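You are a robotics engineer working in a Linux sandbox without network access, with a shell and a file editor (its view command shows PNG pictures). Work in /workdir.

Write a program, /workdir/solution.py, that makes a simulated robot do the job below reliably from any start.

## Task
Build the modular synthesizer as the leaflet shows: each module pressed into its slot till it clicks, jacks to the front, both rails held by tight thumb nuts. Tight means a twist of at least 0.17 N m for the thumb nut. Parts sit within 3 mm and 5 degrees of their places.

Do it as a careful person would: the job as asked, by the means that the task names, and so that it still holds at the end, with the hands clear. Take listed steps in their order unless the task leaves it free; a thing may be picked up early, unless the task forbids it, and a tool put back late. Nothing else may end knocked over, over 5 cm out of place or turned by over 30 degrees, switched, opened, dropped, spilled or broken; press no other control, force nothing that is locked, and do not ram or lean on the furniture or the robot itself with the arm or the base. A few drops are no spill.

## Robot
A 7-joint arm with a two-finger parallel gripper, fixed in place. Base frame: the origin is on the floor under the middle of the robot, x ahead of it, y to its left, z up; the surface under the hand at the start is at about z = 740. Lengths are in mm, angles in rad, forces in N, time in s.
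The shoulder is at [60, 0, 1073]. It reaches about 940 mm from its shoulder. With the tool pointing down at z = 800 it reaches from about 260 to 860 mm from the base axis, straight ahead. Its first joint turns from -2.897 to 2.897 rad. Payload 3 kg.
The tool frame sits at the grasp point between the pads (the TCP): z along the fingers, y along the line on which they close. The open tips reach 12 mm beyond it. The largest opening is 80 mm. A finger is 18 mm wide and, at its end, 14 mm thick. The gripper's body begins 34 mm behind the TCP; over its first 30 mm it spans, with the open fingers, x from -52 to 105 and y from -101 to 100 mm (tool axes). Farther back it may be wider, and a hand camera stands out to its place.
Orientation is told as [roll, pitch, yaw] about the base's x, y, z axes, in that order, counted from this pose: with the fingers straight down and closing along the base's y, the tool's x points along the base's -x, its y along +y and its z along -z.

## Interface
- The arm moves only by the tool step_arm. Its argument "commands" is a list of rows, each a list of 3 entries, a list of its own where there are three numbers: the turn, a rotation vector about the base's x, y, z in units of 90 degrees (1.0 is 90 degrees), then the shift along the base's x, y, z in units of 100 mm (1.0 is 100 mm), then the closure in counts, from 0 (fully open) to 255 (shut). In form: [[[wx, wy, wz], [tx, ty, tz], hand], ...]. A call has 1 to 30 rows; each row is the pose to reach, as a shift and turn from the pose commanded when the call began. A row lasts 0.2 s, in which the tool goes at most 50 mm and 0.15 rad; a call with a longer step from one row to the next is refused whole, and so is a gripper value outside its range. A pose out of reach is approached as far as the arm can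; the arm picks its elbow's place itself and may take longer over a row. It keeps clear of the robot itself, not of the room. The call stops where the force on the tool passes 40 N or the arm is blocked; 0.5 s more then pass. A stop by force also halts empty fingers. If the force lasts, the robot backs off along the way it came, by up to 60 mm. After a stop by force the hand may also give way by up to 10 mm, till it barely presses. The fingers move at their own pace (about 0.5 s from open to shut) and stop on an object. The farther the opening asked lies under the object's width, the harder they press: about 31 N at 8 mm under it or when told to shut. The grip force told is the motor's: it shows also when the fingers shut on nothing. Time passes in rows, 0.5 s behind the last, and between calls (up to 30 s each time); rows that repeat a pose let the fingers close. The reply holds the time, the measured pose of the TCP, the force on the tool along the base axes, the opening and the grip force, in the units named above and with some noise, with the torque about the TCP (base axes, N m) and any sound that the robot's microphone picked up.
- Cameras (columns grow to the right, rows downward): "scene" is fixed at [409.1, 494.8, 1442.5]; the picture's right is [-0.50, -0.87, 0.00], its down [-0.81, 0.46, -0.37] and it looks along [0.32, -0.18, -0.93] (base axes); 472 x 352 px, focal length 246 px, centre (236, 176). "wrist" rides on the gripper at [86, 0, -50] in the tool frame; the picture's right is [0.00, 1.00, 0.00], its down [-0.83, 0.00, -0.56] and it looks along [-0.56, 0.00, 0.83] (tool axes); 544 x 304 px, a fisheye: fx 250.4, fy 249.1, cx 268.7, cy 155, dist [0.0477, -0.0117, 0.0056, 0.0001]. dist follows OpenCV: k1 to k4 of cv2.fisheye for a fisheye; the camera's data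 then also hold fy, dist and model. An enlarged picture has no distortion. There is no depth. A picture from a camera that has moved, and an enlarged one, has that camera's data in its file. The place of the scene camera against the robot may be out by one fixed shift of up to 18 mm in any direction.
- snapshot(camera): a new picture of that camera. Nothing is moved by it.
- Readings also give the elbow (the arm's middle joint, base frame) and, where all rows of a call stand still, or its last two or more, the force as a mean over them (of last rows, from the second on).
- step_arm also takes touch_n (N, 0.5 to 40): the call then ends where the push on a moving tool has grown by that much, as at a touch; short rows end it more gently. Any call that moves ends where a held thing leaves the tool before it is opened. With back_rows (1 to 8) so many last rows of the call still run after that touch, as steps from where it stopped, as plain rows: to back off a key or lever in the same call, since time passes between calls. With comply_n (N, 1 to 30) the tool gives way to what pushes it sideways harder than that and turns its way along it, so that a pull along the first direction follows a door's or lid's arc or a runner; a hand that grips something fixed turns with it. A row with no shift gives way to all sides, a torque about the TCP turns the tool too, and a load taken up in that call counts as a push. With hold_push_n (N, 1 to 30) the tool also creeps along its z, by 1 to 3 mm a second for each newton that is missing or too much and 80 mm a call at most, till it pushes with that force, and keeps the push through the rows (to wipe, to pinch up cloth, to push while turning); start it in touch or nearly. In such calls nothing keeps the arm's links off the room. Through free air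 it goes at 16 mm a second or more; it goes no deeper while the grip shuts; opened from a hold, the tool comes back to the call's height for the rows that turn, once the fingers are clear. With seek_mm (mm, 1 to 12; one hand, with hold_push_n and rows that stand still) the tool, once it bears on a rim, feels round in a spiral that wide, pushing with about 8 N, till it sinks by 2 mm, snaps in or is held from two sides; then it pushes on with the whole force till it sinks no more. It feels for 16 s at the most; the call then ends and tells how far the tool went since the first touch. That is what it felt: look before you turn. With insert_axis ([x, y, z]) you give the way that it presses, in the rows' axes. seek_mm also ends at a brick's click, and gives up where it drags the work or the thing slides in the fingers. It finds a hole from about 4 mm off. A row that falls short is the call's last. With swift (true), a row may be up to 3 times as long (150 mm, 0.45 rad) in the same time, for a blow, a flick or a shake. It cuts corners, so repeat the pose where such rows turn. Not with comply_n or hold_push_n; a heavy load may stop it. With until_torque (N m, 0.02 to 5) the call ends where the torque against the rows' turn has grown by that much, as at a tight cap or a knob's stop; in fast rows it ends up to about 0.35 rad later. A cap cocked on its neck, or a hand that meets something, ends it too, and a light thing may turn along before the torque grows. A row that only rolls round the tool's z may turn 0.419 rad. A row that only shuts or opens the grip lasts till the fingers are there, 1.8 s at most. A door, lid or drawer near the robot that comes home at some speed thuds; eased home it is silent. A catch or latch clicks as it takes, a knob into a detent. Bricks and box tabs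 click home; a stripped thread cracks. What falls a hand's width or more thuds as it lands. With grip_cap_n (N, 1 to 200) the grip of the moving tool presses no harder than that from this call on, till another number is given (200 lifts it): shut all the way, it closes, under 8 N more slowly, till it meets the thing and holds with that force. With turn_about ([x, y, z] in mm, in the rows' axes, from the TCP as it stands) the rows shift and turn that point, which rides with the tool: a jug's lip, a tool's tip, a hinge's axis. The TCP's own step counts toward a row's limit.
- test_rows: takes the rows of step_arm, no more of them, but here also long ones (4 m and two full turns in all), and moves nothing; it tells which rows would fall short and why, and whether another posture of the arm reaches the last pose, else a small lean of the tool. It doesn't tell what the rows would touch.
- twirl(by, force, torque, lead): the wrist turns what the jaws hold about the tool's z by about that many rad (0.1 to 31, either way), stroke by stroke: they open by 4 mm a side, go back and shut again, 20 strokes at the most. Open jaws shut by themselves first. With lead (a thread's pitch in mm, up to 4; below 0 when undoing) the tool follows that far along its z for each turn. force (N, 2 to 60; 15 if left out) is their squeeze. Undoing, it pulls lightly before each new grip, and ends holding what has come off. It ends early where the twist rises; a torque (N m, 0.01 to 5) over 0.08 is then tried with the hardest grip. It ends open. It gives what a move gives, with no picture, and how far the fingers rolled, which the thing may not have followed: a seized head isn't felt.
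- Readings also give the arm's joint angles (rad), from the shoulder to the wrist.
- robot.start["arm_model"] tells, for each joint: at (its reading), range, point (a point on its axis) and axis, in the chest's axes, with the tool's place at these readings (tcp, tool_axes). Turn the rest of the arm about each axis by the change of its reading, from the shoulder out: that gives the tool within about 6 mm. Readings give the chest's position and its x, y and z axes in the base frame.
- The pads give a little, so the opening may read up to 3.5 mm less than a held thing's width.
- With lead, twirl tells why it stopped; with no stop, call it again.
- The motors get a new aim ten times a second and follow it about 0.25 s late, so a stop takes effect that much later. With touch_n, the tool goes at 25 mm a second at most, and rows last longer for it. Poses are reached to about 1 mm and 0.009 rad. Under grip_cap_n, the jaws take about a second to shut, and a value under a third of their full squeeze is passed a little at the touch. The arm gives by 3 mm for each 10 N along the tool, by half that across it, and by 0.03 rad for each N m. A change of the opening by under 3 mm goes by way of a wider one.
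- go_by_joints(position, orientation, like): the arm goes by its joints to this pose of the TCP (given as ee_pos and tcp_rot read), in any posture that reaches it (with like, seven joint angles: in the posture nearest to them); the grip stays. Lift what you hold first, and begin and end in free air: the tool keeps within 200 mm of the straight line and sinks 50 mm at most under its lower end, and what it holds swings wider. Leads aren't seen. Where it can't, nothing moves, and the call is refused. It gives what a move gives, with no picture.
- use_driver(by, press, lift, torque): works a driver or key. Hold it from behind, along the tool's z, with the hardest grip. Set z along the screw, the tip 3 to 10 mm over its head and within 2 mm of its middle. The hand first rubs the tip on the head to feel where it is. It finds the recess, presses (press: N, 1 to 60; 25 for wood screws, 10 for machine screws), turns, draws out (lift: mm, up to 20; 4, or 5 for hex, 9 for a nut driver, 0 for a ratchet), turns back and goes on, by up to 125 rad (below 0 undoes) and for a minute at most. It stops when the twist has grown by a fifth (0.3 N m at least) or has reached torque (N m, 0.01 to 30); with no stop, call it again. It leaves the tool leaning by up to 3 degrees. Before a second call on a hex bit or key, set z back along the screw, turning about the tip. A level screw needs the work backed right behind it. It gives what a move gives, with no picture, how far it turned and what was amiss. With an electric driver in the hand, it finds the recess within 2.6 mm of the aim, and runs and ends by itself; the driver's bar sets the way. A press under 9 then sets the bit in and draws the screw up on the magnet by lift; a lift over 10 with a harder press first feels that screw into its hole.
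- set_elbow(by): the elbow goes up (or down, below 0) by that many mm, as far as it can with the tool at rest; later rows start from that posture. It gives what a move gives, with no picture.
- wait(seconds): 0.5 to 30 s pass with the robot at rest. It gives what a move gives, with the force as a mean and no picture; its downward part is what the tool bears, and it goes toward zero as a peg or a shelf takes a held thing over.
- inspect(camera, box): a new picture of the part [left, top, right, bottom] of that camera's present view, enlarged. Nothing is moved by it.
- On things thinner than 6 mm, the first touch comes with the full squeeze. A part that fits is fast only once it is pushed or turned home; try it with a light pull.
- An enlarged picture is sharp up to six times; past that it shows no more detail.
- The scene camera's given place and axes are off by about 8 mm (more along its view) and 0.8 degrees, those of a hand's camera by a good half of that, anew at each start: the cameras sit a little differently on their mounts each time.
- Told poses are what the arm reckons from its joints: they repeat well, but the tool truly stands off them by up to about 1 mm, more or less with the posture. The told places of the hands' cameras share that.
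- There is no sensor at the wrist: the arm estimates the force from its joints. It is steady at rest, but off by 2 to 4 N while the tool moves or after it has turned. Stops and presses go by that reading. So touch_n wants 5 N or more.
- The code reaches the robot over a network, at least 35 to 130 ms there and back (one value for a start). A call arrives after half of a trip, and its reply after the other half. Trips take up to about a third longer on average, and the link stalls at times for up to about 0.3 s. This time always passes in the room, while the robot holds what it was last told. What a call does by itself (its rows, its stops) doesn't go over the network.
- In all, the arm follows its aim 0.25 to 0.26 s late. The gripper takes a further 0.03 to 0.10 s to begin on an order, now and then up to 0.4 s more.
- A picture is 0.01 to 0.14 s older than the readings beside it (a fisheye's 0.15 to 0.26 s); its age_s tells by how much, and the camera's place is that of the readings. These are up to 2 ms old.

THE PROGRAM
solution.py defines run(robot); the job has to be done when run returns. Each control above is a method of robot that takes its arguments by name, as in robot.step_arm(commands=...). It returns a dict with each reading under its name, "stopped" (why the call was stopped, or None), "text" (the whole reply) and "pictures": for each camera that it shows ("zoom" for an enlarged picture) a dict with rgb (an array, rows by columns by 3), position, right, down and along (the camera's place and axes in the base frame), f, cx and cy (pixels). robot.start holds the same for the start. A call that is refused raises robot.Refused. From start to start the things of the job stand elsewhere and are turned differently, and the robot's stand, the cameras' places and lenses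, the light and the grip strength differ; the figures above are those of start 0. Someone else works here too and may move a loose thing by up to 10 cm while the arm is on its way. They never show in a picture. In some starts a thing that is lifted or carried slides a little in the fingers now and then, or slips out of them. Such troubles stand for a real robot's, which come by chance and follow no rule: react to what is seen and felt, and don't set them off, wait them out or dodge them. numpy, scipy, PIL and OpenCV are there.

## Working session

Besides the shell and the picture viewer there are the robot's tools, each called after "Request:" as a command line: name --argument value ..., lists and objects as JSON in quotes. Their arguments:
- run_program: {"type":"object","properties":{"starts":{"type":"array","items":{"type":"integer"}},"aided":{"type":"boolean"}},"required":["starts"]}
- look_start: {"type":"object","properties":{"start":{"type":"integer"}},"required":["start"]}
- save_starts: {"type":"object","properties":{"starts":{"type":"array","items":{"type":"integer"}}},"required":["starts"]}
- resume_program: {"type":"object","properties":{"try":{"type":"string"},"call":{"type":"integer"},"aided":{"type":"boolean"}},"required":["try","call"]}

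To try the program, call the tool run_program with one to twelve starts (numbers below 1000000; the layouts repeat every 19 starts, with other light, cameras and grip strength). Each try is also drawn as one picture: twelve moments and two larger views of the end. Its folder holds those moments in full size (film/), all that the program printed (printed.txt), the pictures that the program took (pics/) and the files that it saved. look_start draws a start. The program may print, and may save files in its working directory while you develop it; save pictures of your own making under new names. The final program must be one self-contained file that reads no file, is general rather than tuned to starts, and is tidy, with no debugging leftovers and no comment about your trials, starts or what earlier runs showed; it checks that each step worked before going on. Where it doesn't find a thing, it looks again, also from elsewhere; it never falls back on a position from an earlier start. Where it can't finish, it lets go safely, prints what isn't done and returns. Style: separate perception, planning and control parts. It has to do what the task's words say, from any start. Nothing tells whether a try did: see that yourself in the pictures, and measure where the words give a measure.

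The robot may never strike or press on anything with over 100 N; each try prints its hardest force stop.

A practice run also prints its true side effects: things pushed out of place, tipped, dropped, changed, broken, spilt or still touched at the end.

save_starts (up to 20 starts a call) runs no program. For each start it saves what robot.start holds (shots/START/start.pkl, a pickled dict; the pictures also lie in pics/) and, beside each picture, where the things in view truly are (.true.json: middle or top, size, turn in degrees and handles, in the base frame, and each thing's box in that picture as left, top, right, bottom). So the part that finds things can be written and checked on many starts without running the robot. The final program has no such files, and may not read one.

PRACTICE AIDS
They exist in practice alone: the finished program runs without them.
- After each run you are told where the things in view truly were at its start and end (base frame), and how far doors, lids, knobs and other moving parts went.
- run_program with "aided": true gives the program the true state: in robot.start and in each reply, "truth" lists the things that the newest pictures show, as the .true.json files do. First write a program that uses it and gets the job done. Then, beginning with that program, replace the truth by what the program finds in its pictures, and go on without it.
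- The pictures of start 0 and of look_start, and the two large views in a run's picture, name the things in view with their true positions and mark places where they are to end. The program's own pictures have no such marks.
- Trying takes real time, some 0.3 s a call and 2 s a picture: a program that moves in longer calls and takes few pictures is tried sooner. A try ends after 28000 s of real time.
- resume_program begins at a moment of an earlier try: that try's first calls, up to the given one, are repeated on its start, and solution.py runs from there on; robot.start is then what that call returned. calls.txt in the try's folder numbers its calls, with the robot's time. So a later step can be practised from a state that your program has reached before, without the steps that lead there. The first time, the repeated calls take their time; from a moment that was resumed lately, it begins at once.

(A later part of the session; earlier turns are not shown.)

```bash
cd /workdir; wc -l src/*.py; cut -c1-170 runs/016_start27/log.txt | sed -n '9,130p' | sed 's/ (the readings.*//'
```

```text
  150 src/10_geometry.py
  145 src/20_shape.py
  152 src/30_vision.py
  290 src/32_search.py
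   86 src/34_bench.py
  161 src/40_planning.py
  118 src/50_control.py
  405 src/60_task.py
 1507 total
20 t19    . [687.8, -292.6, 950.7] [-0.002, 0.251, -0.001] F [-1.8, 0.7, 0.1] Tz 0.06 g 80.0 0.0
21 t19 survey [-1.54  1.53  0.26 -0.44 -0.1   0.07] [731.89 -40.16 753.27   0.     0.    -0.09] 0.72
21 t19 found filter [680.76 224.61 784.75] 0.0 0.79 True
21 t19 found noise [681.04 289.54 784.9 ] 0.0 0.73 True
21 t19 found envelope [680.78 159.32 784.34] 0.0 0.72 True
21 t19 found nut [809.09 159.11 759.78] 0.0 0.74 True
21 t19 found nut [811.41 214.1  759.82] 0.0 0.73 True
21 t19 found output [ 679.16 -240.28  785.11] 0.0 0.81 True
21 t19 found oscillator [ 699.31 -301.34  784.44] 0.0 0.78 True
21 t19 found delay [ 678.76 -370.4   785.14] 0.0 0.71 True
21 t19 found nut [ 794.02 -310.35  759.77] 0.0 0.79 True
21 t19 found nut [ 794.03 -240.46  759.88] 0.0 0.67 True
21 t19 found noise [718.71 -17.92 790.46] 0.05 0.44 False
21 t19 found rail [558.19 -39.44 765.32] 0.0 0.91 True
21 t19 found rail [606.45 -39.59 765.25] 0.0 0.86 True
21 t19 ===== oscillator module
23 t32    . [712.1, -302.2, 898.1] [0.0, 0.103, -0.001] F [-1.4, 0.8, 0.1] Tz 0.11 g 80.0 0.0
24 t32 confirm oscillator [ 700.66 -300.71  784.24] [ 1.35  0.62 -0.21 -0.   -0.   -0.05] 0.8 | err [ 0.66  0.29 -1.76] yaw -95.0 tilt 0
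25 t32 take oscillator [ 700.66 -300.71  810.64   -0.09   -0.     -0.  ] 34.0 0.0
26 t34    . [712.4, -302.0, 898.5] [0.0, 0.101, -0.002] F [-1.26, 0.58, -0.28] Tz 0.04 g 34.4 0.0
27 t35    . [700.9, -300.7, 841.1] [-0.002, -0.005, -0.096] F [-0.9, 0.0, -0.8] Tz 0.03 g 34.4 0.0
28 t37    . [700.3, -300.0, 810.3] [0.007, 0.0, -0.094] F [0.8, 1.0, 2.2] Tz 0.1 g 34.3 0.0
29 t38    . [701.0, -301.0, 810.1] [-0.005, 0.004, -0.086] F [0.4, 0.3, 2.2] Tz -0.06 g 34.3 0.0
30 t39    . [701.0, -300.9, 810.2] [-0.002, -0.003, -0.094] F [0.4, 1.0, 1.7] Tz 0.06 g 34.4 0.0
31 t40    . [700.9, -301.0, 810.1] [-0.002, -0.003, -0.094] F [-0.32, 0.61, 1.74] Tz -0.02 g 19.6 36.8
32 t46    . [732.7, 57.7, 870.4] [0.004, 0.0, 0.0] F [0.0, -0.4, 0.2] Tz 0.01 g 19.6 36.6
33 t46    . [732.0, 57.5, 869.3] [0.004, 0.002, 0.0] F [0.9, 0.0, 0.0] Tz -0.07 g 19.6 36.6
34 t46 held oscillator [-0.32 -0.01  0.62 -0.18  0.29  0.22] 0.63 | err [ 0.44 -0.31 -1.05] yaw -90.0 tilt 0
34 t46 case [ 0.58  0.57  0.33  0.    0.   -0.09] 0.8
35 t48    . [733.1, 57.8, 862.8] [-0.005, -0.002, -0.014] F [0.1, -0.5, 0.8] Tz 0.07 g 19.6 36.8
36 t49    . [733.4, 56.9, 863.7] [0.005, -0.007, -0.005] F [0.5, 0.1, -0.2] Tz 0.03 g 19.6 36.7
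37 t50    . [732.8, 58.2, 863.2] [0.005, -0.007, -0.005] F [0.9, -0.6, -0.1] Tz -0.02 g 19.6 37.3
38 t51    . [733.3, 57.2, 862.7] [0.005, -0.007, -0.005] F [1.1, 0.6, 0.3] Tz -0.08 g 19.6 36.8
39 t52    . [732.9, 58.2, 863.3] [0.003, 0.002, -0.014] F [0.8, -0.2, 0.0] Tz -0.03 g 19.6 36.4
40 t53    . [734.0, 57.4, 863.0] [-0.002, -0.01, -0.005] F [0.2, -0.2, -0.6] Tz 0.05 g 19.6 37.4
41 t54    . [733.0, 57.9, 863.6] [0.005, -0.007, -0.005] F [-0.6, -0.1, 0.3] Tz 0.02 g 19.6 36.9
42 t55    . [733.0, 58.0, 863.2] [0.005, -0.007, -0.005] F [-0.6, -0.4, 0.9] Tz -0.02 g 19.6 37.0
43 t58    . [733.0, 57.3, 822.8] [0.003, 0.0, -0.005] F [0.3, 0.5, -1.4] Tz 0.07 g 19.6 37.0
44 t59    . [733.5, 57.2, 819.6] [0.003, 0.0, -0.005] F [0.8, -0.66, 1.55] Tz 0.1 g 19.6 36.5
45 t61    . [733.1, 56.9, 818.6] [0.009, 0.0, -0.005] F [-1.34, -0.67, 5.71] Tz 0.09 g 19.6 37.0
46 t62    . [733.2, 56.9, 818.6] [0.012, -0.002, -0.005] F [-4.35, -0.13, 11.73] Tz 0.08 g 19.6 36.9
47 t64    . [733.2, 56.9, 818.6] [0.009, -0.002, -0.006] F [-8.07, 0.22, 18.53] Tz 0.16 g 19.6 37.2 heard: snap
48 t66    . [733.2, 56.9, 818.8] [0.003, 0.0, -0.005] F [1.57, 1.48, -0.64] Tz 0.02 g 19.6 37.0 heard: pop
49 t67    . [733.1, 56.9, 818.8] [0.003, 0.0, -0.005] F [1.24, 1.48, -0.16] Tz -0.09 g 24.6 0.2
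50 t68    . [733.3, 57.0, 853.0] [0.003, 0.0, -0.005] F [1.1, 0.0, -1.6] Tz 0.08 g 24.6 0.0
52 t70    . [738.2, 57.5, 907.8] [0.003, 0.0, -0.005] F [0.9, 0.9, -1.5] Tz 0.13 g 24.6 0.0
53 t70 sits oscillator [-1.14 -0.97 -0.04  0.01  0.27  0.09] [-0.99 -0.98 -0.04] 0.79 | err [-0.21 -0.07 -0.54] yaw -90.0 tilt 0
53 t70 SETBACK the oscillator module has not clicked home
54 t71    . [738.7, 57.3, 927.8] [0.003, 0.0, -0.005] F [2.1, 0.8, -1.5] Tz 0.03 g 24.6 0.1
54 t71 ===== oscillator module
55 t72    . [738.6, 57.6, 927.6] [-0.003, -0.002, -0.005] F [1.93, 1.03, -1.7] Tz 0.0 g 79.7 0.0
57 t74    . [745.7, 57.1, 908.0] [0.005, 0.103, -0.005] F [0.4, 0.3, -0.7] Tz 0.02 g 79.7 0.0
58 t74 confirm oscillator [732.32  57.18 793.07] [-0.47 -0.73 -0.43 -0.   -0.    0.07] 0.77 | err [ 0.32  0.18 -0.93] yaw -90.0 tilt 0
59 t74 take oscillator [732.32  57.18 819.47  -0.    -0.     0.  ] 34.0 0.0
60 t75    . [745.8, 57.2, 907.5] [0.005, 0.103, -0.005] F [0.25, 1.06, -0.37] Tz -0.03 g 34.1 0.0
61 t76    . [732.7, 57.6, 849.9] [-0.001, 0.0, 0.002] F [1.1, -0.1, -1.0] Tz 0.09 g 34.1 0.1
62 t79    . [731.9, 57.6, 819.3] [-0.002, 0.0, -0.007] F [-0.4, 0.4, 2.0] Tz -0.01 g 34.1 0.0
63 t80    . [732.4, 56.8, 819.1] [-0.002, 0.0, 0.002] F [0.1, 0.1, 1.5] Tz -0.03 g 34.1 0.1
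64 t81    . [732.5, 57.2, 819.3] [-0.002, 0.0, 0.002] F [0.26, 0.78, 1.71] Tz -0.05 g 19.6 37.0 heard: snap
65 t83    . [732.8, 57.2, 870.0] [-0.002, 0.0, -0.007] F [-0.1, 0.8, -0.8] Tz -0.02 g 19.6 36.7 heard: pop
66 t83 held oscillator [ 0.48  0.55  0.18  0.1  -0.   -0.06] 0.64 | err [ 0.2  -0.35 -0.85] yaw -90.0 tilt 0
66 t83 case [-0.97 -0.6  -0.24  0.    0.    0.05] 0.79
67 t84    . [731.4, 56.8, 863.5] [-0.002, 0.0, 0.002] F [0.7, 0.1, -0.2] Tz -0.05 g 19.6 37.0
68 t85    . [731.4, 56.8, 863.5] [-0.002, 0.0, 0.002] F [0.3, 0.1, -0.5] Tz -0.07 g 19.6 36.7
69 t86    . [731.4, 56.9, 863.1] [-0.002, 0.0, -0.007] F [0.4, -0.5, -0.7] Tz 0.0 g 19.6 37.1
70 t87    . [731.4, 56.8, 863.8] [-0.001, 0.0, 0.002] F [0.2, 0.1, -0.6] Tz 0.05 g 19.6 37.0
71 t88    . [731.4, 56.9, 863.4] [-0.001, 0.0, 0.002] F [0.4, 0.3, -0.5] Tz 0.09 g 19.6 36.6
72 t89    . [730.6, 56.7, 863.0] [-0.002, 0.0, -0.007] F [0.8, -0.1, -1.3] Tz 0.02 g 19.6 37.2
73 t90    . [731.5, 56.8, 863.5] [-0.002, 0.0, 0.002] F [-0.4, 0.1, -0.3] Tz 0.02 g 19.6 36.9
74 t91    . [731.5, 56.9, 863.6] [-0.002, 0.0, 0.002] F [-0.6, 0.1, -0.2] Tz 0.02 g 19.6 37.4
75 t94    . [731.3, 57.0, 822.4] [0.0, -0.007, -0.007] F [0.8, -0.2, -0.4] Tz 0.06 g 19.6 36.9
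76 t96    . [731.3, 56.9, 820.4] [0.0, -0.007, -0.007] F [0.7, 0.59, -0.15] Tz 0.0 g 19.6 37.1
77 t97    . [731.4, 56.9, 819.4] [0.0, -0.004, -0.007] F [-0.42, 0.61, 5.64] Tz 0.14 g 19.6 37.4 heard: snap
78 t99    . [731.4, 56.9, 819.4] [0.0, -0.004, -0.007] F [2.4, 1.0, 0.03] Tz 0.14 g 19.6 37.0
79 t100    . [731.4, 56.9, 819.3] [0.0, -0.004, -0.007] F [1.62, 0.96, -0.61] Tz 0.18 g 24.6 0.0
80 t101    . [730.7, 56.6, 853.9] [0.0, -0.004, -0.007] F [-0.1, 0.6, -1.1] Tz -0.11 g 24.6 0.0
82 t102    . [737.7, 57.1, 907.9] [0.005, 0.002, 0.002] F [-0.2, 0.8, -0.2] Tz -0.05 g 24.6 0.0
83 t102 sits oscillator [-0.34 -0.29  0.25  0.05 -0.07 -0.38] [-0.38 -0.32  0.25] 0.76 | err [ 0.35 -0.01 -0.49] yaw -90.0 tilt 0
83 t102 case [-0.16 -0.22 -0.02  0.    0.    0.09] 0.78
83 t102 ===== noise module
84 t104    . [737.7, 57.0, 907.8] [0.005, 0.002, 0.002] F [-0.39, 0.68, -0.42] Tz -0.08 g 79.7 0.1
86 t106    . [694.2, 289.6, 898.3] [-0.007, 0.103, 0.0] F [1.4, 0.1, -1.5] Tz 0.02 g 79.7 0.1
87 t106 confirm noise [680.99 289.59 784.98] [-0.05  0.06  0.08  0.   -0.   -0.11] 0.75 | err [ 0.99 -0.41 -1.02] yaw -90.0 tilt 0
88 t106 take noise [680.99 289.59 811.38  -0.01   0.     0.  ] 34.0 0.0
89 t108    . [694.2, 289.5, 898.3] [-0.005, 0.101, 0.0] F [0.8, 0.62, -1.63] Tz -0.02 g 34.1 0.1
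90 t109    . [681.1, 289.5, 842.0] [0.003, 0.002, -0.01] F [0.7, 1.0, 0.5] Tz 0.0 g 34.1 0.1
91 t111    . [681.4, 289.5, 811.1] [-0.005, 0.0, -0.002] F [-0.8, -1.8, -1.3] Tz 0.01 g 34.1 0.1
92 t112    . [680.9, 289.4, 811.3] [0.004, 0.002, -0.01] F [0.9, -1.3, -0.9] Tz -0.05 g 34.1 0.0
93 t113    . [680.9, 289.7, 811.1] [-0.004, -0.007, -0.003] F [-0.1, -0.5, -1.1] Tz -0.07 g 34.1 0.0
94 t114    . [680.9, 289.7, 812.0] [0.002, 0.005, -0.005] F [0.4, -1.0, -1.3] Tz -0.02 g 34.1 0.0
95 t115    . [680.8, 289.4, 811.0] [0.006, -0.004, -0.005] F [0.3, -0.7, -1.6] Tz -0.15 g 34.1 0.1
96 t116    . [680.8, 289.4, 811.0] [0.006, -0.004, -0.005] F [0.12, -0.45, -1.62] Tz -0.15 g 19.6 37.2
97 t122    . [731.3, 18.3, 869.3] [-0.005, 0.002, -0.003] F [0.6, -0.3, -1.9] Tz -0.05 g 19.6 37.1
98 t122 held noise [-0.18 -0.29  0.19 -0.26  0.3   0.17] 0.65 | err [ 0.42 -0.97 -0.53] yaw -90.0 tilt 1
98 t122 case [ 0.3  -0.25 -0.04  0.    0.    0.03] 0.74
99 t123    . [731.3, 17.3, 863.7] [0.005, -0.005, -0.004] F [-0.5, -0.3, -1.4] Tz -0.1 g 19.6 37.5
100 t124    . [730.8, 18.6, 863.3] [0.005, -0.005, -0.004] F [-0.6, -1.2, -1.4] Tz -0.1 g 19.6 37.2
101 t125    . [732.1, 17.7, 862.9] [0.005, -0.003, -0.004] F [-1.0, -0.2, -2.4] Tz -0.08 g 19.6 36.4
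102 t126    . [731.3, 17.6, 863.8] [0.005, -0.005, -0.004] F [-0.3, -0.4, -2.9] Tz -0.1 g 19.6 36.4
103 t127    . [730.9, 18.4, 863.2] [0.005, -0.005, -0.004] F [-1.1, -0.2, -2.8] Tz -0.01 g 19.6 37.1
104 t128    . [731.1, 17.3, 862.8] [0.005, -0.005, -0.004] F [-1.0, -0.5, -3.4] Tz 0.01 g 19.6 36.8
105 t129    . [732.0, 18.6, 863.5] [0.005, -0.005, -0.004] F [-0.1, 0.2, -1.9] Tz -0.07 g 19.6 36.9
106 t130    . [731.2, 17.6, 863.3] [0.005, -0.005, -0.004] F [0.7, -0.1, -2.6] Tz -0.18 g 19.6 36.7
107 t133    . [731.5, 18.0, 823.4] [0.005, -0.005, 0.005] F [-0.1, -1.3, 0.9] Tz 0.21 g 19.6 37.1
108 t135    . [731.3, 17.9, 820.2] [0.007, -0.014, 0.005] F [-0.91, -0.92, 3.99] Tz 0.21 g 19.6 37.3
109 t136    . [731.6, 17.9, 819.8] [0.007, -0.016, 0.005] F [-4.17, -0.86, 9.71] Tz 0.21 g 19.6 37.4
110 t138    . [731.9, 17.9, 818.9] [0.004, -0.009, 0.005] F [-2.91, 0.45, 14.67] Tz 0.14 g 19.6 36.8 heard: snap
111 t139    . [731.8, 17.9, 818.9] [0.005, -0.009, 0.005] F [2.21, 0.43, 2.99] Tz 0.2 g 19.6 37.3
112 t141    . [731.8, 18.0, 818.8] [0.005, -0.009, 0.005] F [-0.42, -1.91, 0.98] Tz 0.15 g 24.6 0.1
113 t142    . [730.3, 17.9, 853.5] [0.004, -0.009, 0.005] F [-0.9, -0.6, -0.8] Tz 0.1 g 24.6 0.0
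115 t144    . [738.1, 16.8, 907.0] [0.002, 0.002, -0.003] F [-0.2, -1.1, 0.2] Tz 0.14 g 24.6 0.2
116 t144 sits noise [ 3.83  0.87  2.83 -0.08 -4.52  0.22] [1.33 0.91 2.73] 0.6 | err [ 1.98 -0.26  1.93] yaw -89.0 tilt 0
116 t144 SETBACK the noise module has not clicked home
117 t145    . [738.0, 16.8, 926.9] [0.002, 0.0, -0.003] F [-0.6, -0.7, -0.2] Tz 0.08 g 24.6 0.0
117 t145 ===== noise module
118 t146    . [738.0, 16.8, 927.0] [0.002, 0.002, -0.003] F [-0.49, -0.5, -0.27] Tz 0.07 g 79.7 0.0
120 t147    . [744.6, 17.9, 907.1] [-0.005, 0.096, 0.002] F [-1.0, -1.1, 0.6] Tz 0.16 g 79.7 0.0
121 t147 confirm noise [731.46  18.93 793.81] [-0.19  1.1   0.61 -0.   -0.    0.57] 0.66 | err [ 0.46 -0.07 -0.19] yaw -89.0 tilt 0
122 t147 take noise [731.46  18.93 820.21  -0.78   0.     0.  ] 34.0 0.05
123 t149    . [744.8, 17.9, 907.4] [-0.003, 0.096, 0.003] F [-1.14, -1.05, 0.86] Tz 0.04 g 33.7 0.1
124 t151    . [731.3, 18.6, 850.5] [0.0, 0.005, -0.775] F [-1.3, -2.1, 1.7] Tz 0.25 g 33.7 0.1
125 t154    . [731.3, 19.5, 819.4] [0.002, -0.002, -0.78] F [-1.4, 0.1, -0.8] Tz -0.08 g 33.7 0.0
```

```bash
cd /workdir && wc -l src/*.py dev/*.py && cat src/10_geometry.py src/20_shape.py
```

```text
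   150 src/10_geometry.py
   145 src/20_shape.py
   152 src/30_vision.py
   290 src/32_search.py
    86 src/34_bench.py
   161 src/40_planning.py
   118 src/50_control.py
   405 src/60_task.py
    40 dev/base.py
    11 dev/build.py
    37 dev/cal0.py
    25 dev/common.py
    22 dev/conv.py
    45 dev/dims.py
     3 dev/env.py
    49 dev/hooks.py
    14 dev/mont.py
    15 dev/pk.py
    73 dev/refine.py
    20 dev/t1.py
    12 dev/t2.py
    29 dev/t3.py
    19 dev/t4.py
    12 dev/t5.py
    68 dev/tri.py
  2001 total
import contextlib
import functools
import itertools
import re
from dataclasses import dataclass, field

import cv2
import numpy as np
from scipy.optimize import least_squares
from scipy.spatial.transform import Rotation

# ======================================================================== geometry

X, Y, Z = np.eye(3)
HALF_TURN = np.diag([-1.0, -1.0, 1.0, 1.0])


def pose(position=(0, 0, 0), rotation=None):
    matrix = np.eye(4)
    matrix[:3, 3] = position
    if rotation is not None:
        matrix[:3, :3] = rotation
    return matrix


def turn(vector):
    return Rotation.from_rotvec(vector).as_matrix()


def turn_vector(rotation):
    return Rotation.from_matrix(rotation).as_rotvec()


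def inverse(frame):
    return pose(-frame[:3, 3] @ frame[:3, :3], frame[:3, :3].T)


def carry(frame, points):
    return np.asarray(points, float) @ frame[:3, :3].T + frame[:3, 3]


def shifted(frame, shift):
    return pose(frame[:3, 3] + shift, frame[:3, :3])


def length(vectors):
    return np.linalg.norm(vectors, axis=-1)


def unit(vectors):
    return vectors / np.maximum(length(vectors), 1e-9)[..., None]


def wrap(angle, period=2 * np.pi):
    return (angle + period / 2) % period - period / 2


def heading(frame):
    return np.arctan2(frame[1, 0], frame[0, 0])


def tilt(frame):
    return np.arccos(np.clip(frame[2, 2], -1, 1))


def meeting_point(origins, directions):
    """The point nearest to a bundle of rays (leading axes are batches)."""
    across = np.eye(3) - directions[..., :, None] * directions[..., None, :]
    pull = (across @ origins[..., None]).sum(-3)
    return np.linalg.solve(across.sum(-3) + 1e-9 * np.eye(3), pull)[..., 0]


class Solids:
    """Boxes and upright cylinders in one frame, each as (low corner, high corner, is round)."""

    def __init__(self, pieces):
        low, high, is_round = (np.array(column) for column in zip(*pieces))
        self.centre, self.half, self.round = (low + high) / 2, abs(high - low) / 2, is_round
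        self.low, self.high = (self.centre - self.half).min(0), (self.centre + self.half).max(0)

    def distance(self, points):
        """Signed distance from each point to the nearest piece."""
        offset = abs(points[:, None] - self.centre)
        excess = offset - self.half
        excess[:, self.round, 0] = length(offset[:, self.round, :2]) - self.half[self.round, 0]
        excess[:, self.round, 1] = -1e3
        return (length(np.maximum(excess, 0)) + np.minimum(excess.max(2), 0)).min(1)

    def hide(self, points, eye, grow=0.0):
        """Whether a piece lies between each point and the eye."""
        half = np.maximum(self.half + grow, 0.01)
        start = points[:, None] - self.centre
        way = (eye - points)[:, None] + 1e-9
        first, second = (-half - start) / way, (half - start) / way
        enter, leave = np.minimum(first, second).max(2), np.maximum(first, second).min(2)
        span = (way[..., :2] ** 2).sum(2)
        middle = -(start[..., :2] * way[..., :2]).sum(2) / span
        chord = np.sqrt(np.maximum(middle ** 2 + (half[:, 0] ** 2 - (start[..., :2] ** 2).sum(2)) / span, 0))
        enter = np.where(self.round, np.maximum(enter, middle - chord), enter)
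        leave = np.where(self.round, np.minimum(leave, middle + chord), leave)
        return (np.minimum(leave, 1) > np.maximum(enter, 0)).any(1)

    def skin(self, spacing):
        """Points spread over the pieces' surfaces."""
        clouds = []
        for centre, half, is_round in zip(self.centre, self.half, self.round):
            cube = grid(*(np.linspace(-1, 1, int(np.ceil(2 * h / spacing)) + 1) for h in half))
            cube = cube[abs(cube).max(1) == 1]
            if is_round:
                cube[:, :2] = unit(cube[:, :2]) * abs(cube[:, :2]).max(1, keepdims=True)
            clouds.append(centre + cube * half)
        return np.vstack(clouds)


def grid(*axes):
    return np.stack(np.meshgrid(*axes, indexing="ij"), -1).reshape(-1, len(axes)).astype(float)


def box(xs, ys, zs):
    """A box from ranges; a single number stands for plus and minus that."""
    ranges = [(-r, r) if np.isscalar(r) else r for r in (xs, ys, zs)]
    return [r[0] for r in ranges], [r[1] for r in ranges], False


def post(x, y, radius, zs):
    return [x - radius, y - radius, zs[0]], [x + radius, y + radius, zs[1]], True


def line(start, end, spacing=4.0):
    """Samples of a straight edge, each a point followed by its tangent."""
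    start, way = np.array(start, float), np.subtract(end, start).astype(float)
    count = max(2, round(length(way) / spacing))
    points = start + way * ((np.arange(count) + 0.5) / count)[:, None]
    return np.c_[points, np.tile(unit(way), (count, 1))]


def loop(corners, spacing=4.0):
    return np.vstack([line(a, b, spacing) for a, b in zip(corners, corners[1:] + corners[:1])])


def rectangle(xs, ys, z, spacing=4.0):
    (x0, y0, _), (x1, y1, _), _ = box(xs, ys, z)
    return loop([(x0, y0, z), (x1, y0, z), (x1, y1, z), (x0, y1, z)], spacing)


def ring(x, y, radius, z, count):
    angle = (np.arange(count) + 0.5) * 2 * np.pi / count
    cos, sin, zero = np.cos(angle), np.sin(angle), np.zeros(count)
    return np.c_[x + radius * cos, y + radius * sin, zero + z, -sin, cos, zero]


# ======================================================================== the kit and the hand

SIDES = (1, -1)
TABLE_HEIGHT = 740.0
BOARD_THICKNESS = 14.0
LEAFLET_ORDER = ("oscillator", "noise", "filter", "envelope", "delay", "output")
SLOT_PITCH, SLOT_FLOOR, SLOT_RIM = 39.0, 8.2, 49.5
CHEEK_TOP, STUD_X, STUD_Y, STUD_TOP = 52.6, 66.0, 128.0, 72.8
PANEL_TOP, KNOB_TOP, KNOB_WIDTH = 44.1, 63.4, 20.0
RAIL_WIDTH, RAIL_THICKNESS, RAIL_REST = 16.0, 8.0, 8.0
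NUT_WIDTH, NUT_HEIGHT, THREAD_PITCH, THREAD_TRAVEL = 24.4, 13.0, 1.0, 6.2
FINGERTIP = 12.0


@dataclass
class Shape:
    """A rigid thing: its bulk, the edges that show on it, and a few of them to search with."""
    solids: Solids
    edges: np.ndarray = None
    posts: list = field(default_factory=list)
    sketch: np.ndarray = None
    long_edges: list = field(default_factory=list)

    def outline(self, eye):
        """The edge samples that can be seen from the eye, flanks of cylinders included."""
        samples = [self.edges]
        for low, high, _ in self.posts:
            axis = np.add(low, high) * [0.5, 0.5, 0]
            radius, toward = (high[0] - low[0]) / 2, (eye - axis) * [1, 1, 0]
            if length(toward) > 2 * radius:
                for side in SIDES:
                    flank = axis + turn(Z * side * np.arccos(radius / length(toward))) @ unit(toward) * radius
                    samples.append(line(flank + Z * low[2], flank + Z * high[2], 2.5))
        samples = np.vstack(samples)
        return samples[~self.solids.hide(samples[:, :3], eye, -0.3)]


@dataclass(eq=False)
class Thing:
    name: str
    shape: Shape
    frame: np.ndarray
    match: float = 0.0

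    @property
    def middle(self):
        return carry(self.frame, (self.shape.solids.low + self.shape.solids.high) / 2)


def module_shape(trimmer_ys):
    """Origin under the body, x from the jacks toward the name, z along the big knob."""
    under = PANEL_TOP - 2.2
    posts = [post(0, 0, KNOB_WIDTH / 2, (PANEL_TOP, KNOB_TOP))]
    posts += [post(36, y, 4.75, (PANEL_TOP, 50.3)) for y in trimmer_ys]
    jacks = [post(-46, 9 * side, 4.4, (PANEL_TOP, 47.4)) for side in SIDES]
    edges = [rectangle(66.5, 19, PANEL_TOP, 2.5), rectangle(66.5, 19, under, 5), rectangle(49.5, 16.3, 0, 8),
             ring(0, 0, 10, KNOB_TOP, 24), ring(0, 0, 10, PANEL_TOP, 24), rectangle((2.6, 10), 1, KNOB_TOP, 2)]
    edges += [ring(36, y, 4.75, z, 10) for y in trimmer_ys for z in (PANEL_TOP, 50.3)]
    sketch = [rectangle(66.5, 19, PANEL_TOP, 13), ring(0, 0, 10, KNOB_TOP, 8), ring(0, 0, 10, PANEL_TOP, 6)]
    for side in SIDES:
        flank = 16.3 * side
        edges += [ring(-46, 9 * side, 1.75, 47.4, 10), ring(-46, 9 * side, 4.1, 47.4, 6),
                  loop([(-40, flank, 8), (40, flank, 8), (40, flank, 34), (-40, flank, 34)], 8)]
        edges += [line((49.5 * end, flank, 0), (49.5 * end, flank, under), 8) for end in SIDES]
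        sketch.append(ring(-46, 9 * side, 4.1, 47.4, 3))
    solids = Solids([box(49.5, 16.3, (0, under + 1)), box(66.5, 19, (under, PANEL_TOP))] + posts + jacks)
    return Shape(solids, np.vstack(edges), posts, np.vstack(sketch), [(66.5, 19 * s, PANEL_TOP) for s in SIDES])


def case_shape():
    """Origin under the middle, x toward the back, y toward the first slot."""
    top = CHEEK_TOP - 0.2
    studs = [post(STUD_X * a, STUD_Y * b, 2.8, (top, STUD_TOP)) for a in SIDES for b in SIDES]
    pieces = [box(78, 119, (0, SLOT_FLOOR))] + studs
    edges = [loop([(-78, -80.6, 18.7), (-78, 80.6, 18.7), (-78, 80.6, 39.7), (-78, -80.6, 39.7)], 10)]
    sketch = []
    for side in SIDES:
        cheek = (117.3 * side, 139.4 * side)
        pieces += [box(77.2, cheek, (0, top)), box((50.7 * side, 78 * side), 119, (0, SLOT_RIM))]
        edges += [rectangle(77.1, cheek, top)] + [ring(STUD_X * a, STUD_Y * side, 2.2, STUD_TOP, 8) for a in SIDES]
        edges += [line((x * side, -117, SLOT_RIM), (x * side, 117, SLOT_RIM)) for x in (50.7, 78)]
        sketch += [rectangle(77.1, cheek, top, 25), line((50.7 * side, -117, SLOT_RIM), (50.7 * side, 117, SLOT_RIM), 40)]
    for y in (np.arange(5) - 2) * SLOT_PITCH:
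        pieces.append(box(52, (y - 2.5, y + 2.5), (0, 46.4)))
        edges += [line((-50, y + 2.5 * side, 46.4), (50, y + 2.5 * side, 46.4), 10) for side in SIDES]
        sketch.append(line((-50, y, 48), (50, y, 48), 50))
    edges += [rectangle(30, (y - 4, y + 4), SLOT_FLOOR + 0.1) for y in (np.arange(6) - 2.5) * SLOT_PITCH]
    long_edges = [(77, y * side, top) for y in (117.3, 139.4) for side in SIDES]
    return Shape(Solids(pieces), np.vstack(edges), studs, np.vstack(sketch), long_edges)


def board_shape():
    """The kit board with its blocks and rail rests, and the table under it, in the case's frame."""
    pieces = [box((-202, 98), 380, (-BOARD_THICKNESS - 1, 0)), box(900, 1200, (-200, -BOARD_THICKNESS))]
    for a, b in itertools.product(SIDES, SIDES):
        pieces += [box((79 * a, 89 * a), (100 * b, 129 * b), (0, 12)), box((37 * a, 66 * a), (141 * b, 151 * b), (0, 12))]
    return Shape(Solids(pieces + [box((-194, -106), (85 * side, 95 * side), (0, 8)) for side in SIDES]))


def rail_shape():
    """Origin in the middle, x along the rail, z along its holes."""
    half = RAIL_THICKNESS / 2
    edges = [rectangle(140, 7.85, half * side, 6) for side in SIDES]
    edges += [ring(STUD_Y * end, 0, 3.6, half * side, 14) for end in SIDES for side in SIDES]
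    edges += [line((140 * end, -7, half * side), (140 * end, 7, half * side), 3) for end in SIDES for side in SIDES]
    sketch = [rectangle(140, 7.85, half, 28)] + [ring(STUD_Y * end, 0, 3.6, half, 5) for end in SIDES]
    return Shape(Solids([box(140, RAIL_WIDTH / 2, half)]), np.vstack(edges), [], np.vstack(sketch),
                 [(140, 7.85 * side, half) for side in SIDES])


def nut_shape():
    """Origin under the collar, z along the thread."""
    radius = NUT_WIDTH / 2
    knurl = post(0, 0, radius, (4, NUT_HEIGHT))
    edges = [ring(0, 0, radius, NUT_HEIGHT, 36), ring(0, 0, radius, 4, 36),
             ring(0, 0, 2.8, NUT_HEIGHT, 14), ring(0, 0, 2.8, 0, 14)]
    sketch = [ring(0, 0, radius, NUT_HEIGHT, 12), ring(0, 0, radius, 4, 8), ring(0, 0, 2.8, NUT_HEIGHT, 4)]
    return Shape(Solids([knurl, post(0, 0, 7, (0, 5))]), np.vstack(edges), [knurl], np.vstack(sketch))


def finger_solids(gap):
    """The two fingers in the tool's frame."""
    stages = (((-6, FINGERTIP), 0, 14.5), ((-16, -6), 7, 20), ((-23, -16), 10, 24), ((-38, -23), 12, 27))
    return Solids([box(9, (side * (gap / 2 + inner), side * (gap / 2 + outer)), zs)
                   for side in SIDES for zs, inner, outer in stages])


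CASE, BOARD, RAIL, NUT, ANY_MODULE = case_shape(), board_shape(), rail_shape(), nut_shape(), module_shape(())
MODULES = {name: module_shape((9, -9) if name in ("oscillator", "filter", "envelope") else (0,))
           for name in LEAFLET_ORDER}
LEAFLET = Shape(Solids([box((-2, 120), 270, (-30, 290))]))
PALM = Solids([box(22, 103, (-75, -37)), box((-53, -22), 17, (-80, -42)), box((74, 116), 15, (-90, -43)),
               box((22, 74), 15, (-95, -65)), post(0, 0, 48, (-230, -75))])


def room_for(points, things, enough=25.0):
    """The least distance from the points to the things, told up to enough."""
    least = enough
    for thing in things:
        solids, local = thing.shape.solids, carry(inverse(thing.frame), points)
        near = local[((local > solids.low - max(least, 0)) & (local < solids.high + max(least, 0))).all(1)]
        if len(near):
            least = min(least, solids.distance(near).min())
    return least
```

```bash
cd /workdir && cat src/40_planning.py src/50_control.py
```

```text
# ======================================================================== planning

DOWN = np.diag([-1.0, 1.0, -1.0])
WRIST_RANGE = (-1.8, 3.35)
PALM_SKIN = PALM.skin(7)


def hand_pose(position, yaw=0.0, lean=(0, 0)):
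    return pose(position, turn([*lean, 0]) @ turn(Z * yaw) @ DOWN)


def bearing(frame):
    return np.arctan2(frame[1, 3], frame[0, 3])


def hand_numbers(tool):
    """Position, yaw and lean of the hand, the yaw counted so that the wrist can take it."""
    up = -tool[:3, 2]
    lean = unit(np.cross(Z, up)) * np.arccos(np.clip(up[2], -1, 1))
    middle = bearing(tool) + np.mean(WRIST_RANGE)
    yaw = middle + wrap(heading(turn(-lean) @ tool[:3, :3] @ DOWN) - middle)
    return np.r_[tool[:3, 3], yaw, lean[:2]]


def between(start, goal, stride, swing=0.13):
    """Evenly spaced hand poses after start up to goal."""
    first, last = hand_numbers(start), hand_numbers(goal)
    way = last - first
    count = int(np.ceil(max(length(way[:3]) / stride, (abs(way[3]) + length(way[4:])) / swing, 1e-6)))
    return [hand_pose(n[:3], n[3], n[4:]) for n in np.linspace(first, last, count + 1)[1:]]


def suits_wrist(tool):
    numbers = hand_numbers(tool)
    return WRIST_RANGE[0] < numbers[3] - bearing(tool) < WRIST_RANGE[1] and length(numbers[4:]) < 1.05


@functools.cache
def finger_skin(gap):
    return finger_solids(gap).skin(3.5)


def hand_room(tool, gap, obstacles):
    """The hand's clearance beyond the least that it needs."""
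    return min(room_for(carry(tool, finger_skin(round(gap))), obstacles) - 1.0,
               room_for(carry(tool, PALM_SKIN), obstacles) - 3.0)


def route(start, goal, gap, obstacles, load=None):
    """Waypoints of the lowest clear way up, across and down; load is a held thing's skin in the tool's frame."""
    def is_clear(tool, margin):
        return (load is None or room_for(carry(tool, load), obstacles) > margin) and hand_room(tool, gap, obstacles) > margin

    if all(is_clear(tool, 12) for tool in between(start, goal, 12, 0.1)):
        return [goal]
    for rise in np.arange(0, 200, 4):
        z = max(start[2, 3], goal[2, 3]) + rise
        over_start, over_goal = (shifted(end, Z * (z - end[2, 3])) for end in (start, goal))
        if all(is_clear(tool, 6) for tool in [over_start] + between(over_start, over_goal, 10, 0.08)):
            return [over_start, over_goal, goal]
    return None


def lookout(camera, target, distance, yaw=0.0, pitch=0.0):
    """The hand pose whose camera has the target in the part of its picture that the fingers leave free."""
    rotation = turn(Z * yaw) @ turn(Y * pitch) @ DOWN
    sight = camera[:3, 3] + distance * unit(camera[:3, 2] - 0.12 * camera[:3, 1])
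    return pose(target - rotation @ sight, rotation)


def seat_of_module(name):
    return pose((0, (2.5 - LEAFLET_ORDER.index(name)) * SLOT_PITCH, SLOT_FLOOR))


def seat_of_rail(end):
    return pose((STUD_X * end, 0, CHEEK_TOP + RAIL_THICKNESS / 2), turn(Z * np.pi / 2))


def seat_of_nut(end, side):
    return pose((STUD_X * end, STUD_Y * side, CHEEK_TOP + RAIL_THICKNESS))


def symmetries(shape):
    """Turns that leave the shape as it is."""
    if shape is RAIL:
        return [pose(rotation=turn(axis * np.pi)) for axis in (0 * X, X, Y, Z)]
    return [pose(rotation=turn(Z * spin)) for spin in np.arange(12 if shape is NUT else 1) * np.pi / 6]


@dataclass
class Grip:
    """The hand's pose to take a thing, and its pose in the thing's frame once it has shut."""
    tool: np.ndarray
    hold: np.ndarray
    width: float
    opening: float
    cost: float


def possible_grips(thing):
    """Ways to take the thing between the pads, the plainest first."""
    if thing.shape is RAIL:
        faces = [(turn(X * quarter * np.pi / 2), *((RAIL_THICKNESS, RAIL_WIDTH) if quarter % 2 == 0
                                                   else (RAIL_WIDTH, RAIL_THICKNESS))) for quarter in range(4)]
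        holds = [(face @ turn(Z * spin), height / 2 - 5.5, width, 0) for face, height, width in faces for spin in (0, np.pi)]
    else:
        tips, width = (2.3, NUT_WIDTH) if thing.shape is NUT else (PANEL_TOP + 2, KNOB_WIDTH)
        spins = np.arange(-12, 12) * np.pi / 12
        costs = abs(wrap(spins + heading(thing.frame))) if thing.shape is NUT else abs(spins) + abs(np.sin(2 * spins))
        holds = [(turn(Z * spin), tips, width, 0.03 * cost) for spin, cost in zip(spins, costs)]
    leans = (0, 0.2, -0.2, 0.4, -0.4, 0.6, -0.6, 0.8, -0.8, 1.0, -1.0)
    rolls = (0, 0.15, -0.15, 0.3, -0.3) if thing.shape is RAIL else (0,)
    rises = (0, 3, 6) if tilt(thing.frame) > 0.7 and thing.shape is not RAIL else (0,)
    grips = []
    for (face, tips, width, cost), lean, roll, rise in itertools.product(holds, leans, rolls, rises):
        height = tips + FINGERTIP * np.cos(lean) + 9 * abs(np.sin(lean))
        hold = pose(face[:, 2] * height + thing.frame[2, :3] * rise, face @ turn(Y * lean) @ DOWN)
        tool = thing.frame @ hold @ pose(Z * 9, turn(X * roll)) @ pose(-Z * 9)
        if suits_wrist(tool):
            cost += lean ** 2 + 4 * roll ** 2 + 2 * (1 + tool[2, 2]) + 0.02 * rise
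            grips += [Grip(tool, hold, width, width + 14, cost), Grip(tool, hold, width, width + 6, cost + 0.06)]
    return sorted(grips, key=lambda grip: grip.cost)


def transfers(thing, goals, obstacles):
    """Pairs of a grip and a goal for which the hand is clear both in taking the thing and in leaving it."""
    def is_clear(tool, gap, things):
        return all(hand_room(tool @ pose(-Z * back), gap, things) > 0 for back in (0, 8, 16, 30))

    for grip in possible_grips(thing):
        if is_clear(grip.tool, grip.opening, obstacles + [thing]):
            ends = [(abs(hand_numbers(end @ grip.hold)[3] - hand_numbers(grip.tool)[3]) + 0.2 * rank, end)
                    for rank, goal in enumerate(goals) for end in goal @ symmetries(thing.shape)
                    if suits_wrist(end @ grip.hold)]
            clear = (end for _, end in sorted(ends, key=lambda pair: pair[0])
                     if is_clear(shifted(end @ grip.hold, 3 * Z), grip.width + 5, obstacles))
            yield from ((grip, end) for end in itertools.islice(clear, 2))


def resting_places(thing, bench):
    """Free places on the board to set the thing down and take it anew, the nearest first."""
    if thing.shape is RAIL:
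        flat = [pose((x, 0, RAIL_REST + RAIL_THICKNESS / 2), turn(Z * np.pi / 2)) for x in (-150, -135, -175)]
        places = flat + [place @ pose(Z * 4, turn(X * 0.7 * side)) for place in flat for side in SIDES]
    else:
        places = [pose((x, y * side, 0), turn(Z * spin)) for x in (-120, -50, 20) for y in (215, 265, 315)
                  for side in SIDES for spin in ((0,) if thing.shape is NUT else (0, np.pi / 2, -np.pi / 2, np.pi))]
    others, skin = bench.things(thing)[1:], thing.shape.solids.skin(8)
    free = [place for place in bench.case.frame @ places if room_for(carry(place, skin), others) > 15]
    return sorted(free, key=lambda place: length(place[:3, 3] - thing.middle) + 200 * tilt(place))[:16]


def turning_range(position, gap, obstacles):
    """The widest span of yaws, up to one stroke's worth, through which the upright hand can turn there."""
    yaws = bearing(pose(position)) + np.arange(WRIST_RANGE[0] + 0.2, WRIST_RANGE[1] - 0.2, 0.1)
    clear = [room_for(carry(hand_pose(position, yaw), PALM_SKIN), obstacles) > 10 for yaw in yaws]
    runs = [[yaw for _, yaw in run] for is_clear, run in itertools.groupby(zip(clear, yaws), lambda pair: pair[0]) if is_clear]
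    widest = max(runs, key=len, default=yaws[:1])[:37]
    return widest[0], widest[-1]


# ======================================================================== control

class Setback(Exception):
    """A step went wrong in a way that looking again and trying anew may mend."""


class Arm:
    """The robot's motions, senses and wrist camera."""

    MOST_ROWS = 30

    def __init__(self, robot):
        self.robot, self.reading = robot, robot.start
        self.opening, self.mount, self.sounds = self.gap, np.eye(4), []
        view = View(robot.start["pictures"]["wrist"], self.tool, self.gap, self.mount)
        self.camera = inverse(self.tool) @ view.told
        middle, half = view.size // 2, view.size.min() // 2 - 5
        self.field = [int(edge) for edge in (*(middle - half), *(middle + half))]

    @property
    def tool(self):
        return pose(self.reading["ee_pos"], Rotation.from_euler("xyz", self.reading["tcp_rot"]).as_matrix() @ DOWN)

    @property
    def gap(self):
        return min(self.reading["finger_gap"], 80.0)

    @property
    def force(self):
        return np.array(self.reading.get("mean force", self.reading["contact_force"]), float)

    def row(self, shift=(0, 0, 0), rotation=(0, 0, 0), opening=None):
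        closure = round(255 * (1 - (self.opening if opening is None else opening) / 80))
        return [(np.array(rotation) / (np.pi / 2)).tolist(), (np.array(shift) / 100).tolist(), int(closure)]

    def rows_to(self, tools):
        here = self.tool
        return [self.row(tool[:3, 3] - here[:3, 3], turn_vector(tool[:3, :3] @ here[:3, :3].T)) for tool in tools]

    def read(self, reading):
        self.reading = reading
        for heard in re.findall(r"heard:(.*)", reading["text"]):
            self.sounds += re.findall(r"snap|click|pop|crack", heard)
        logged(reading)  #DEV

    def step(self, rows, **options):
        """Runs the rows; tells whether a touch that was asked for ended them."""
        self.read(self.robot.step_arm(commands=rows, **options))
        stopped = self.reading["stopped"]
        if self.opening == 0 and (self.gap < 3 or "left the tool" in str(stopped)):
            raise Setback("nothing is between the fingers")
        if stopped and "touch_n" not in options:
            raise Setback(f"the arm was stopped: {stopped}")
        return bool(stopped)

    def follow(self, waypoints, stride=45):
        """Goes through the waypoints and checks that it got there."""
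        tools, last = [], self.tool
        for waypoint in waypoints:
            if not np.allclose(waypoint, last):
                tools, last = tools + between(last, waypoint, stride) + [waypoint], waypoint
        for first in range(0, len(tools), 22):
            self.step(self.rows_to(tools[first:first + 22]))
        miss = inverse(last) @ self.tool
        if length(miss[:3, 3]) > 4 or length(turn_vector(miss[:3, :3])) > 0.04:
            raise Setback("the arm fell short of its aim")

    def settle(self, goal, within=0.2):
        """Takes out the small error with which a pose is reached."""
        for _ in range(4):
            miss = inverse(goal) @ self.tool
            if length(miss[:2, 3]) < within and abs(miss[2, 3]) < 0.5 and length(turn_vector(miss[:3, :3])) < within / 80:
                break
            self.step(self.rows_to(between(self.tool, goal, 10) + [goal]))

    def feel(self, goal, force):
        """Creeps toward the goal; tells whether it met that much force first."""
        stride = max(4.0, length(goal[:3, 3] - self.tool[:3, 3]) / (self.MOST_ROWS - 1))
        return self.step(self.rows_to(between(self.tool, goal, stride)), touch_n=force)

    def nudge(self, shift):
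        """Shifts the arm's aim, whatever bears against the hand."""
        self.step([self.row(np.array(shift) * share) for share in (0.33, 0.67, 1, 1, 1)])

    def set_fingers(self, opening, **options):
        self.opening = opening
        self.step([self.row()] * 2, **options)

    def can_reach(self, *goals):
        tools = [self.tool]
        for goal in goals:
            tools += between(tools[-1], goal, 250, 0.8)
        try:
            return "fall short" not in self.robot.test_rows(commands=self.rows_to(tools[1:]))["text"]
        except self.robot.Refused:
            return False

    def look(self, wide=False):
        if wide:
            picture = self.robot.snapshot(camera="wrist")["pictures"]["wrist"]
        else:
            picture = self.robot.inspect(camera="wrist", box=self.field)["pictures"]["zoom"]
        keep(picture, self)  #DEV
        return View(picture, self.tool, self.gap, self.mount)

    def stroke(self, angle, sink, pace=0.41):
        """Shuts the fingers, turns clockwise while sinking, opens them and turns back."""
        shares = np.linspace(0, 1, int(np.ceil(angle / pace)) + 1)
        rows = [self.row(-Z * sink * share, -Z * angle * share, 0) for share in [*shares, 1]]
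        self.step(rows + [self.row(-Z * sink, -Z * angle * share) for share in shares[::-1]])

    def twist(self, angle, torque):
        """Turns what is between the fingers clockwise; tells whether the twist rose to the torque."""
        self.read(self.robot.twirl(by=angle, force=30, torque=torque, lead=THREAD_PITCH))
        self.opening = self.gap
        return "rose to the torque" in self.reading["text"]
```

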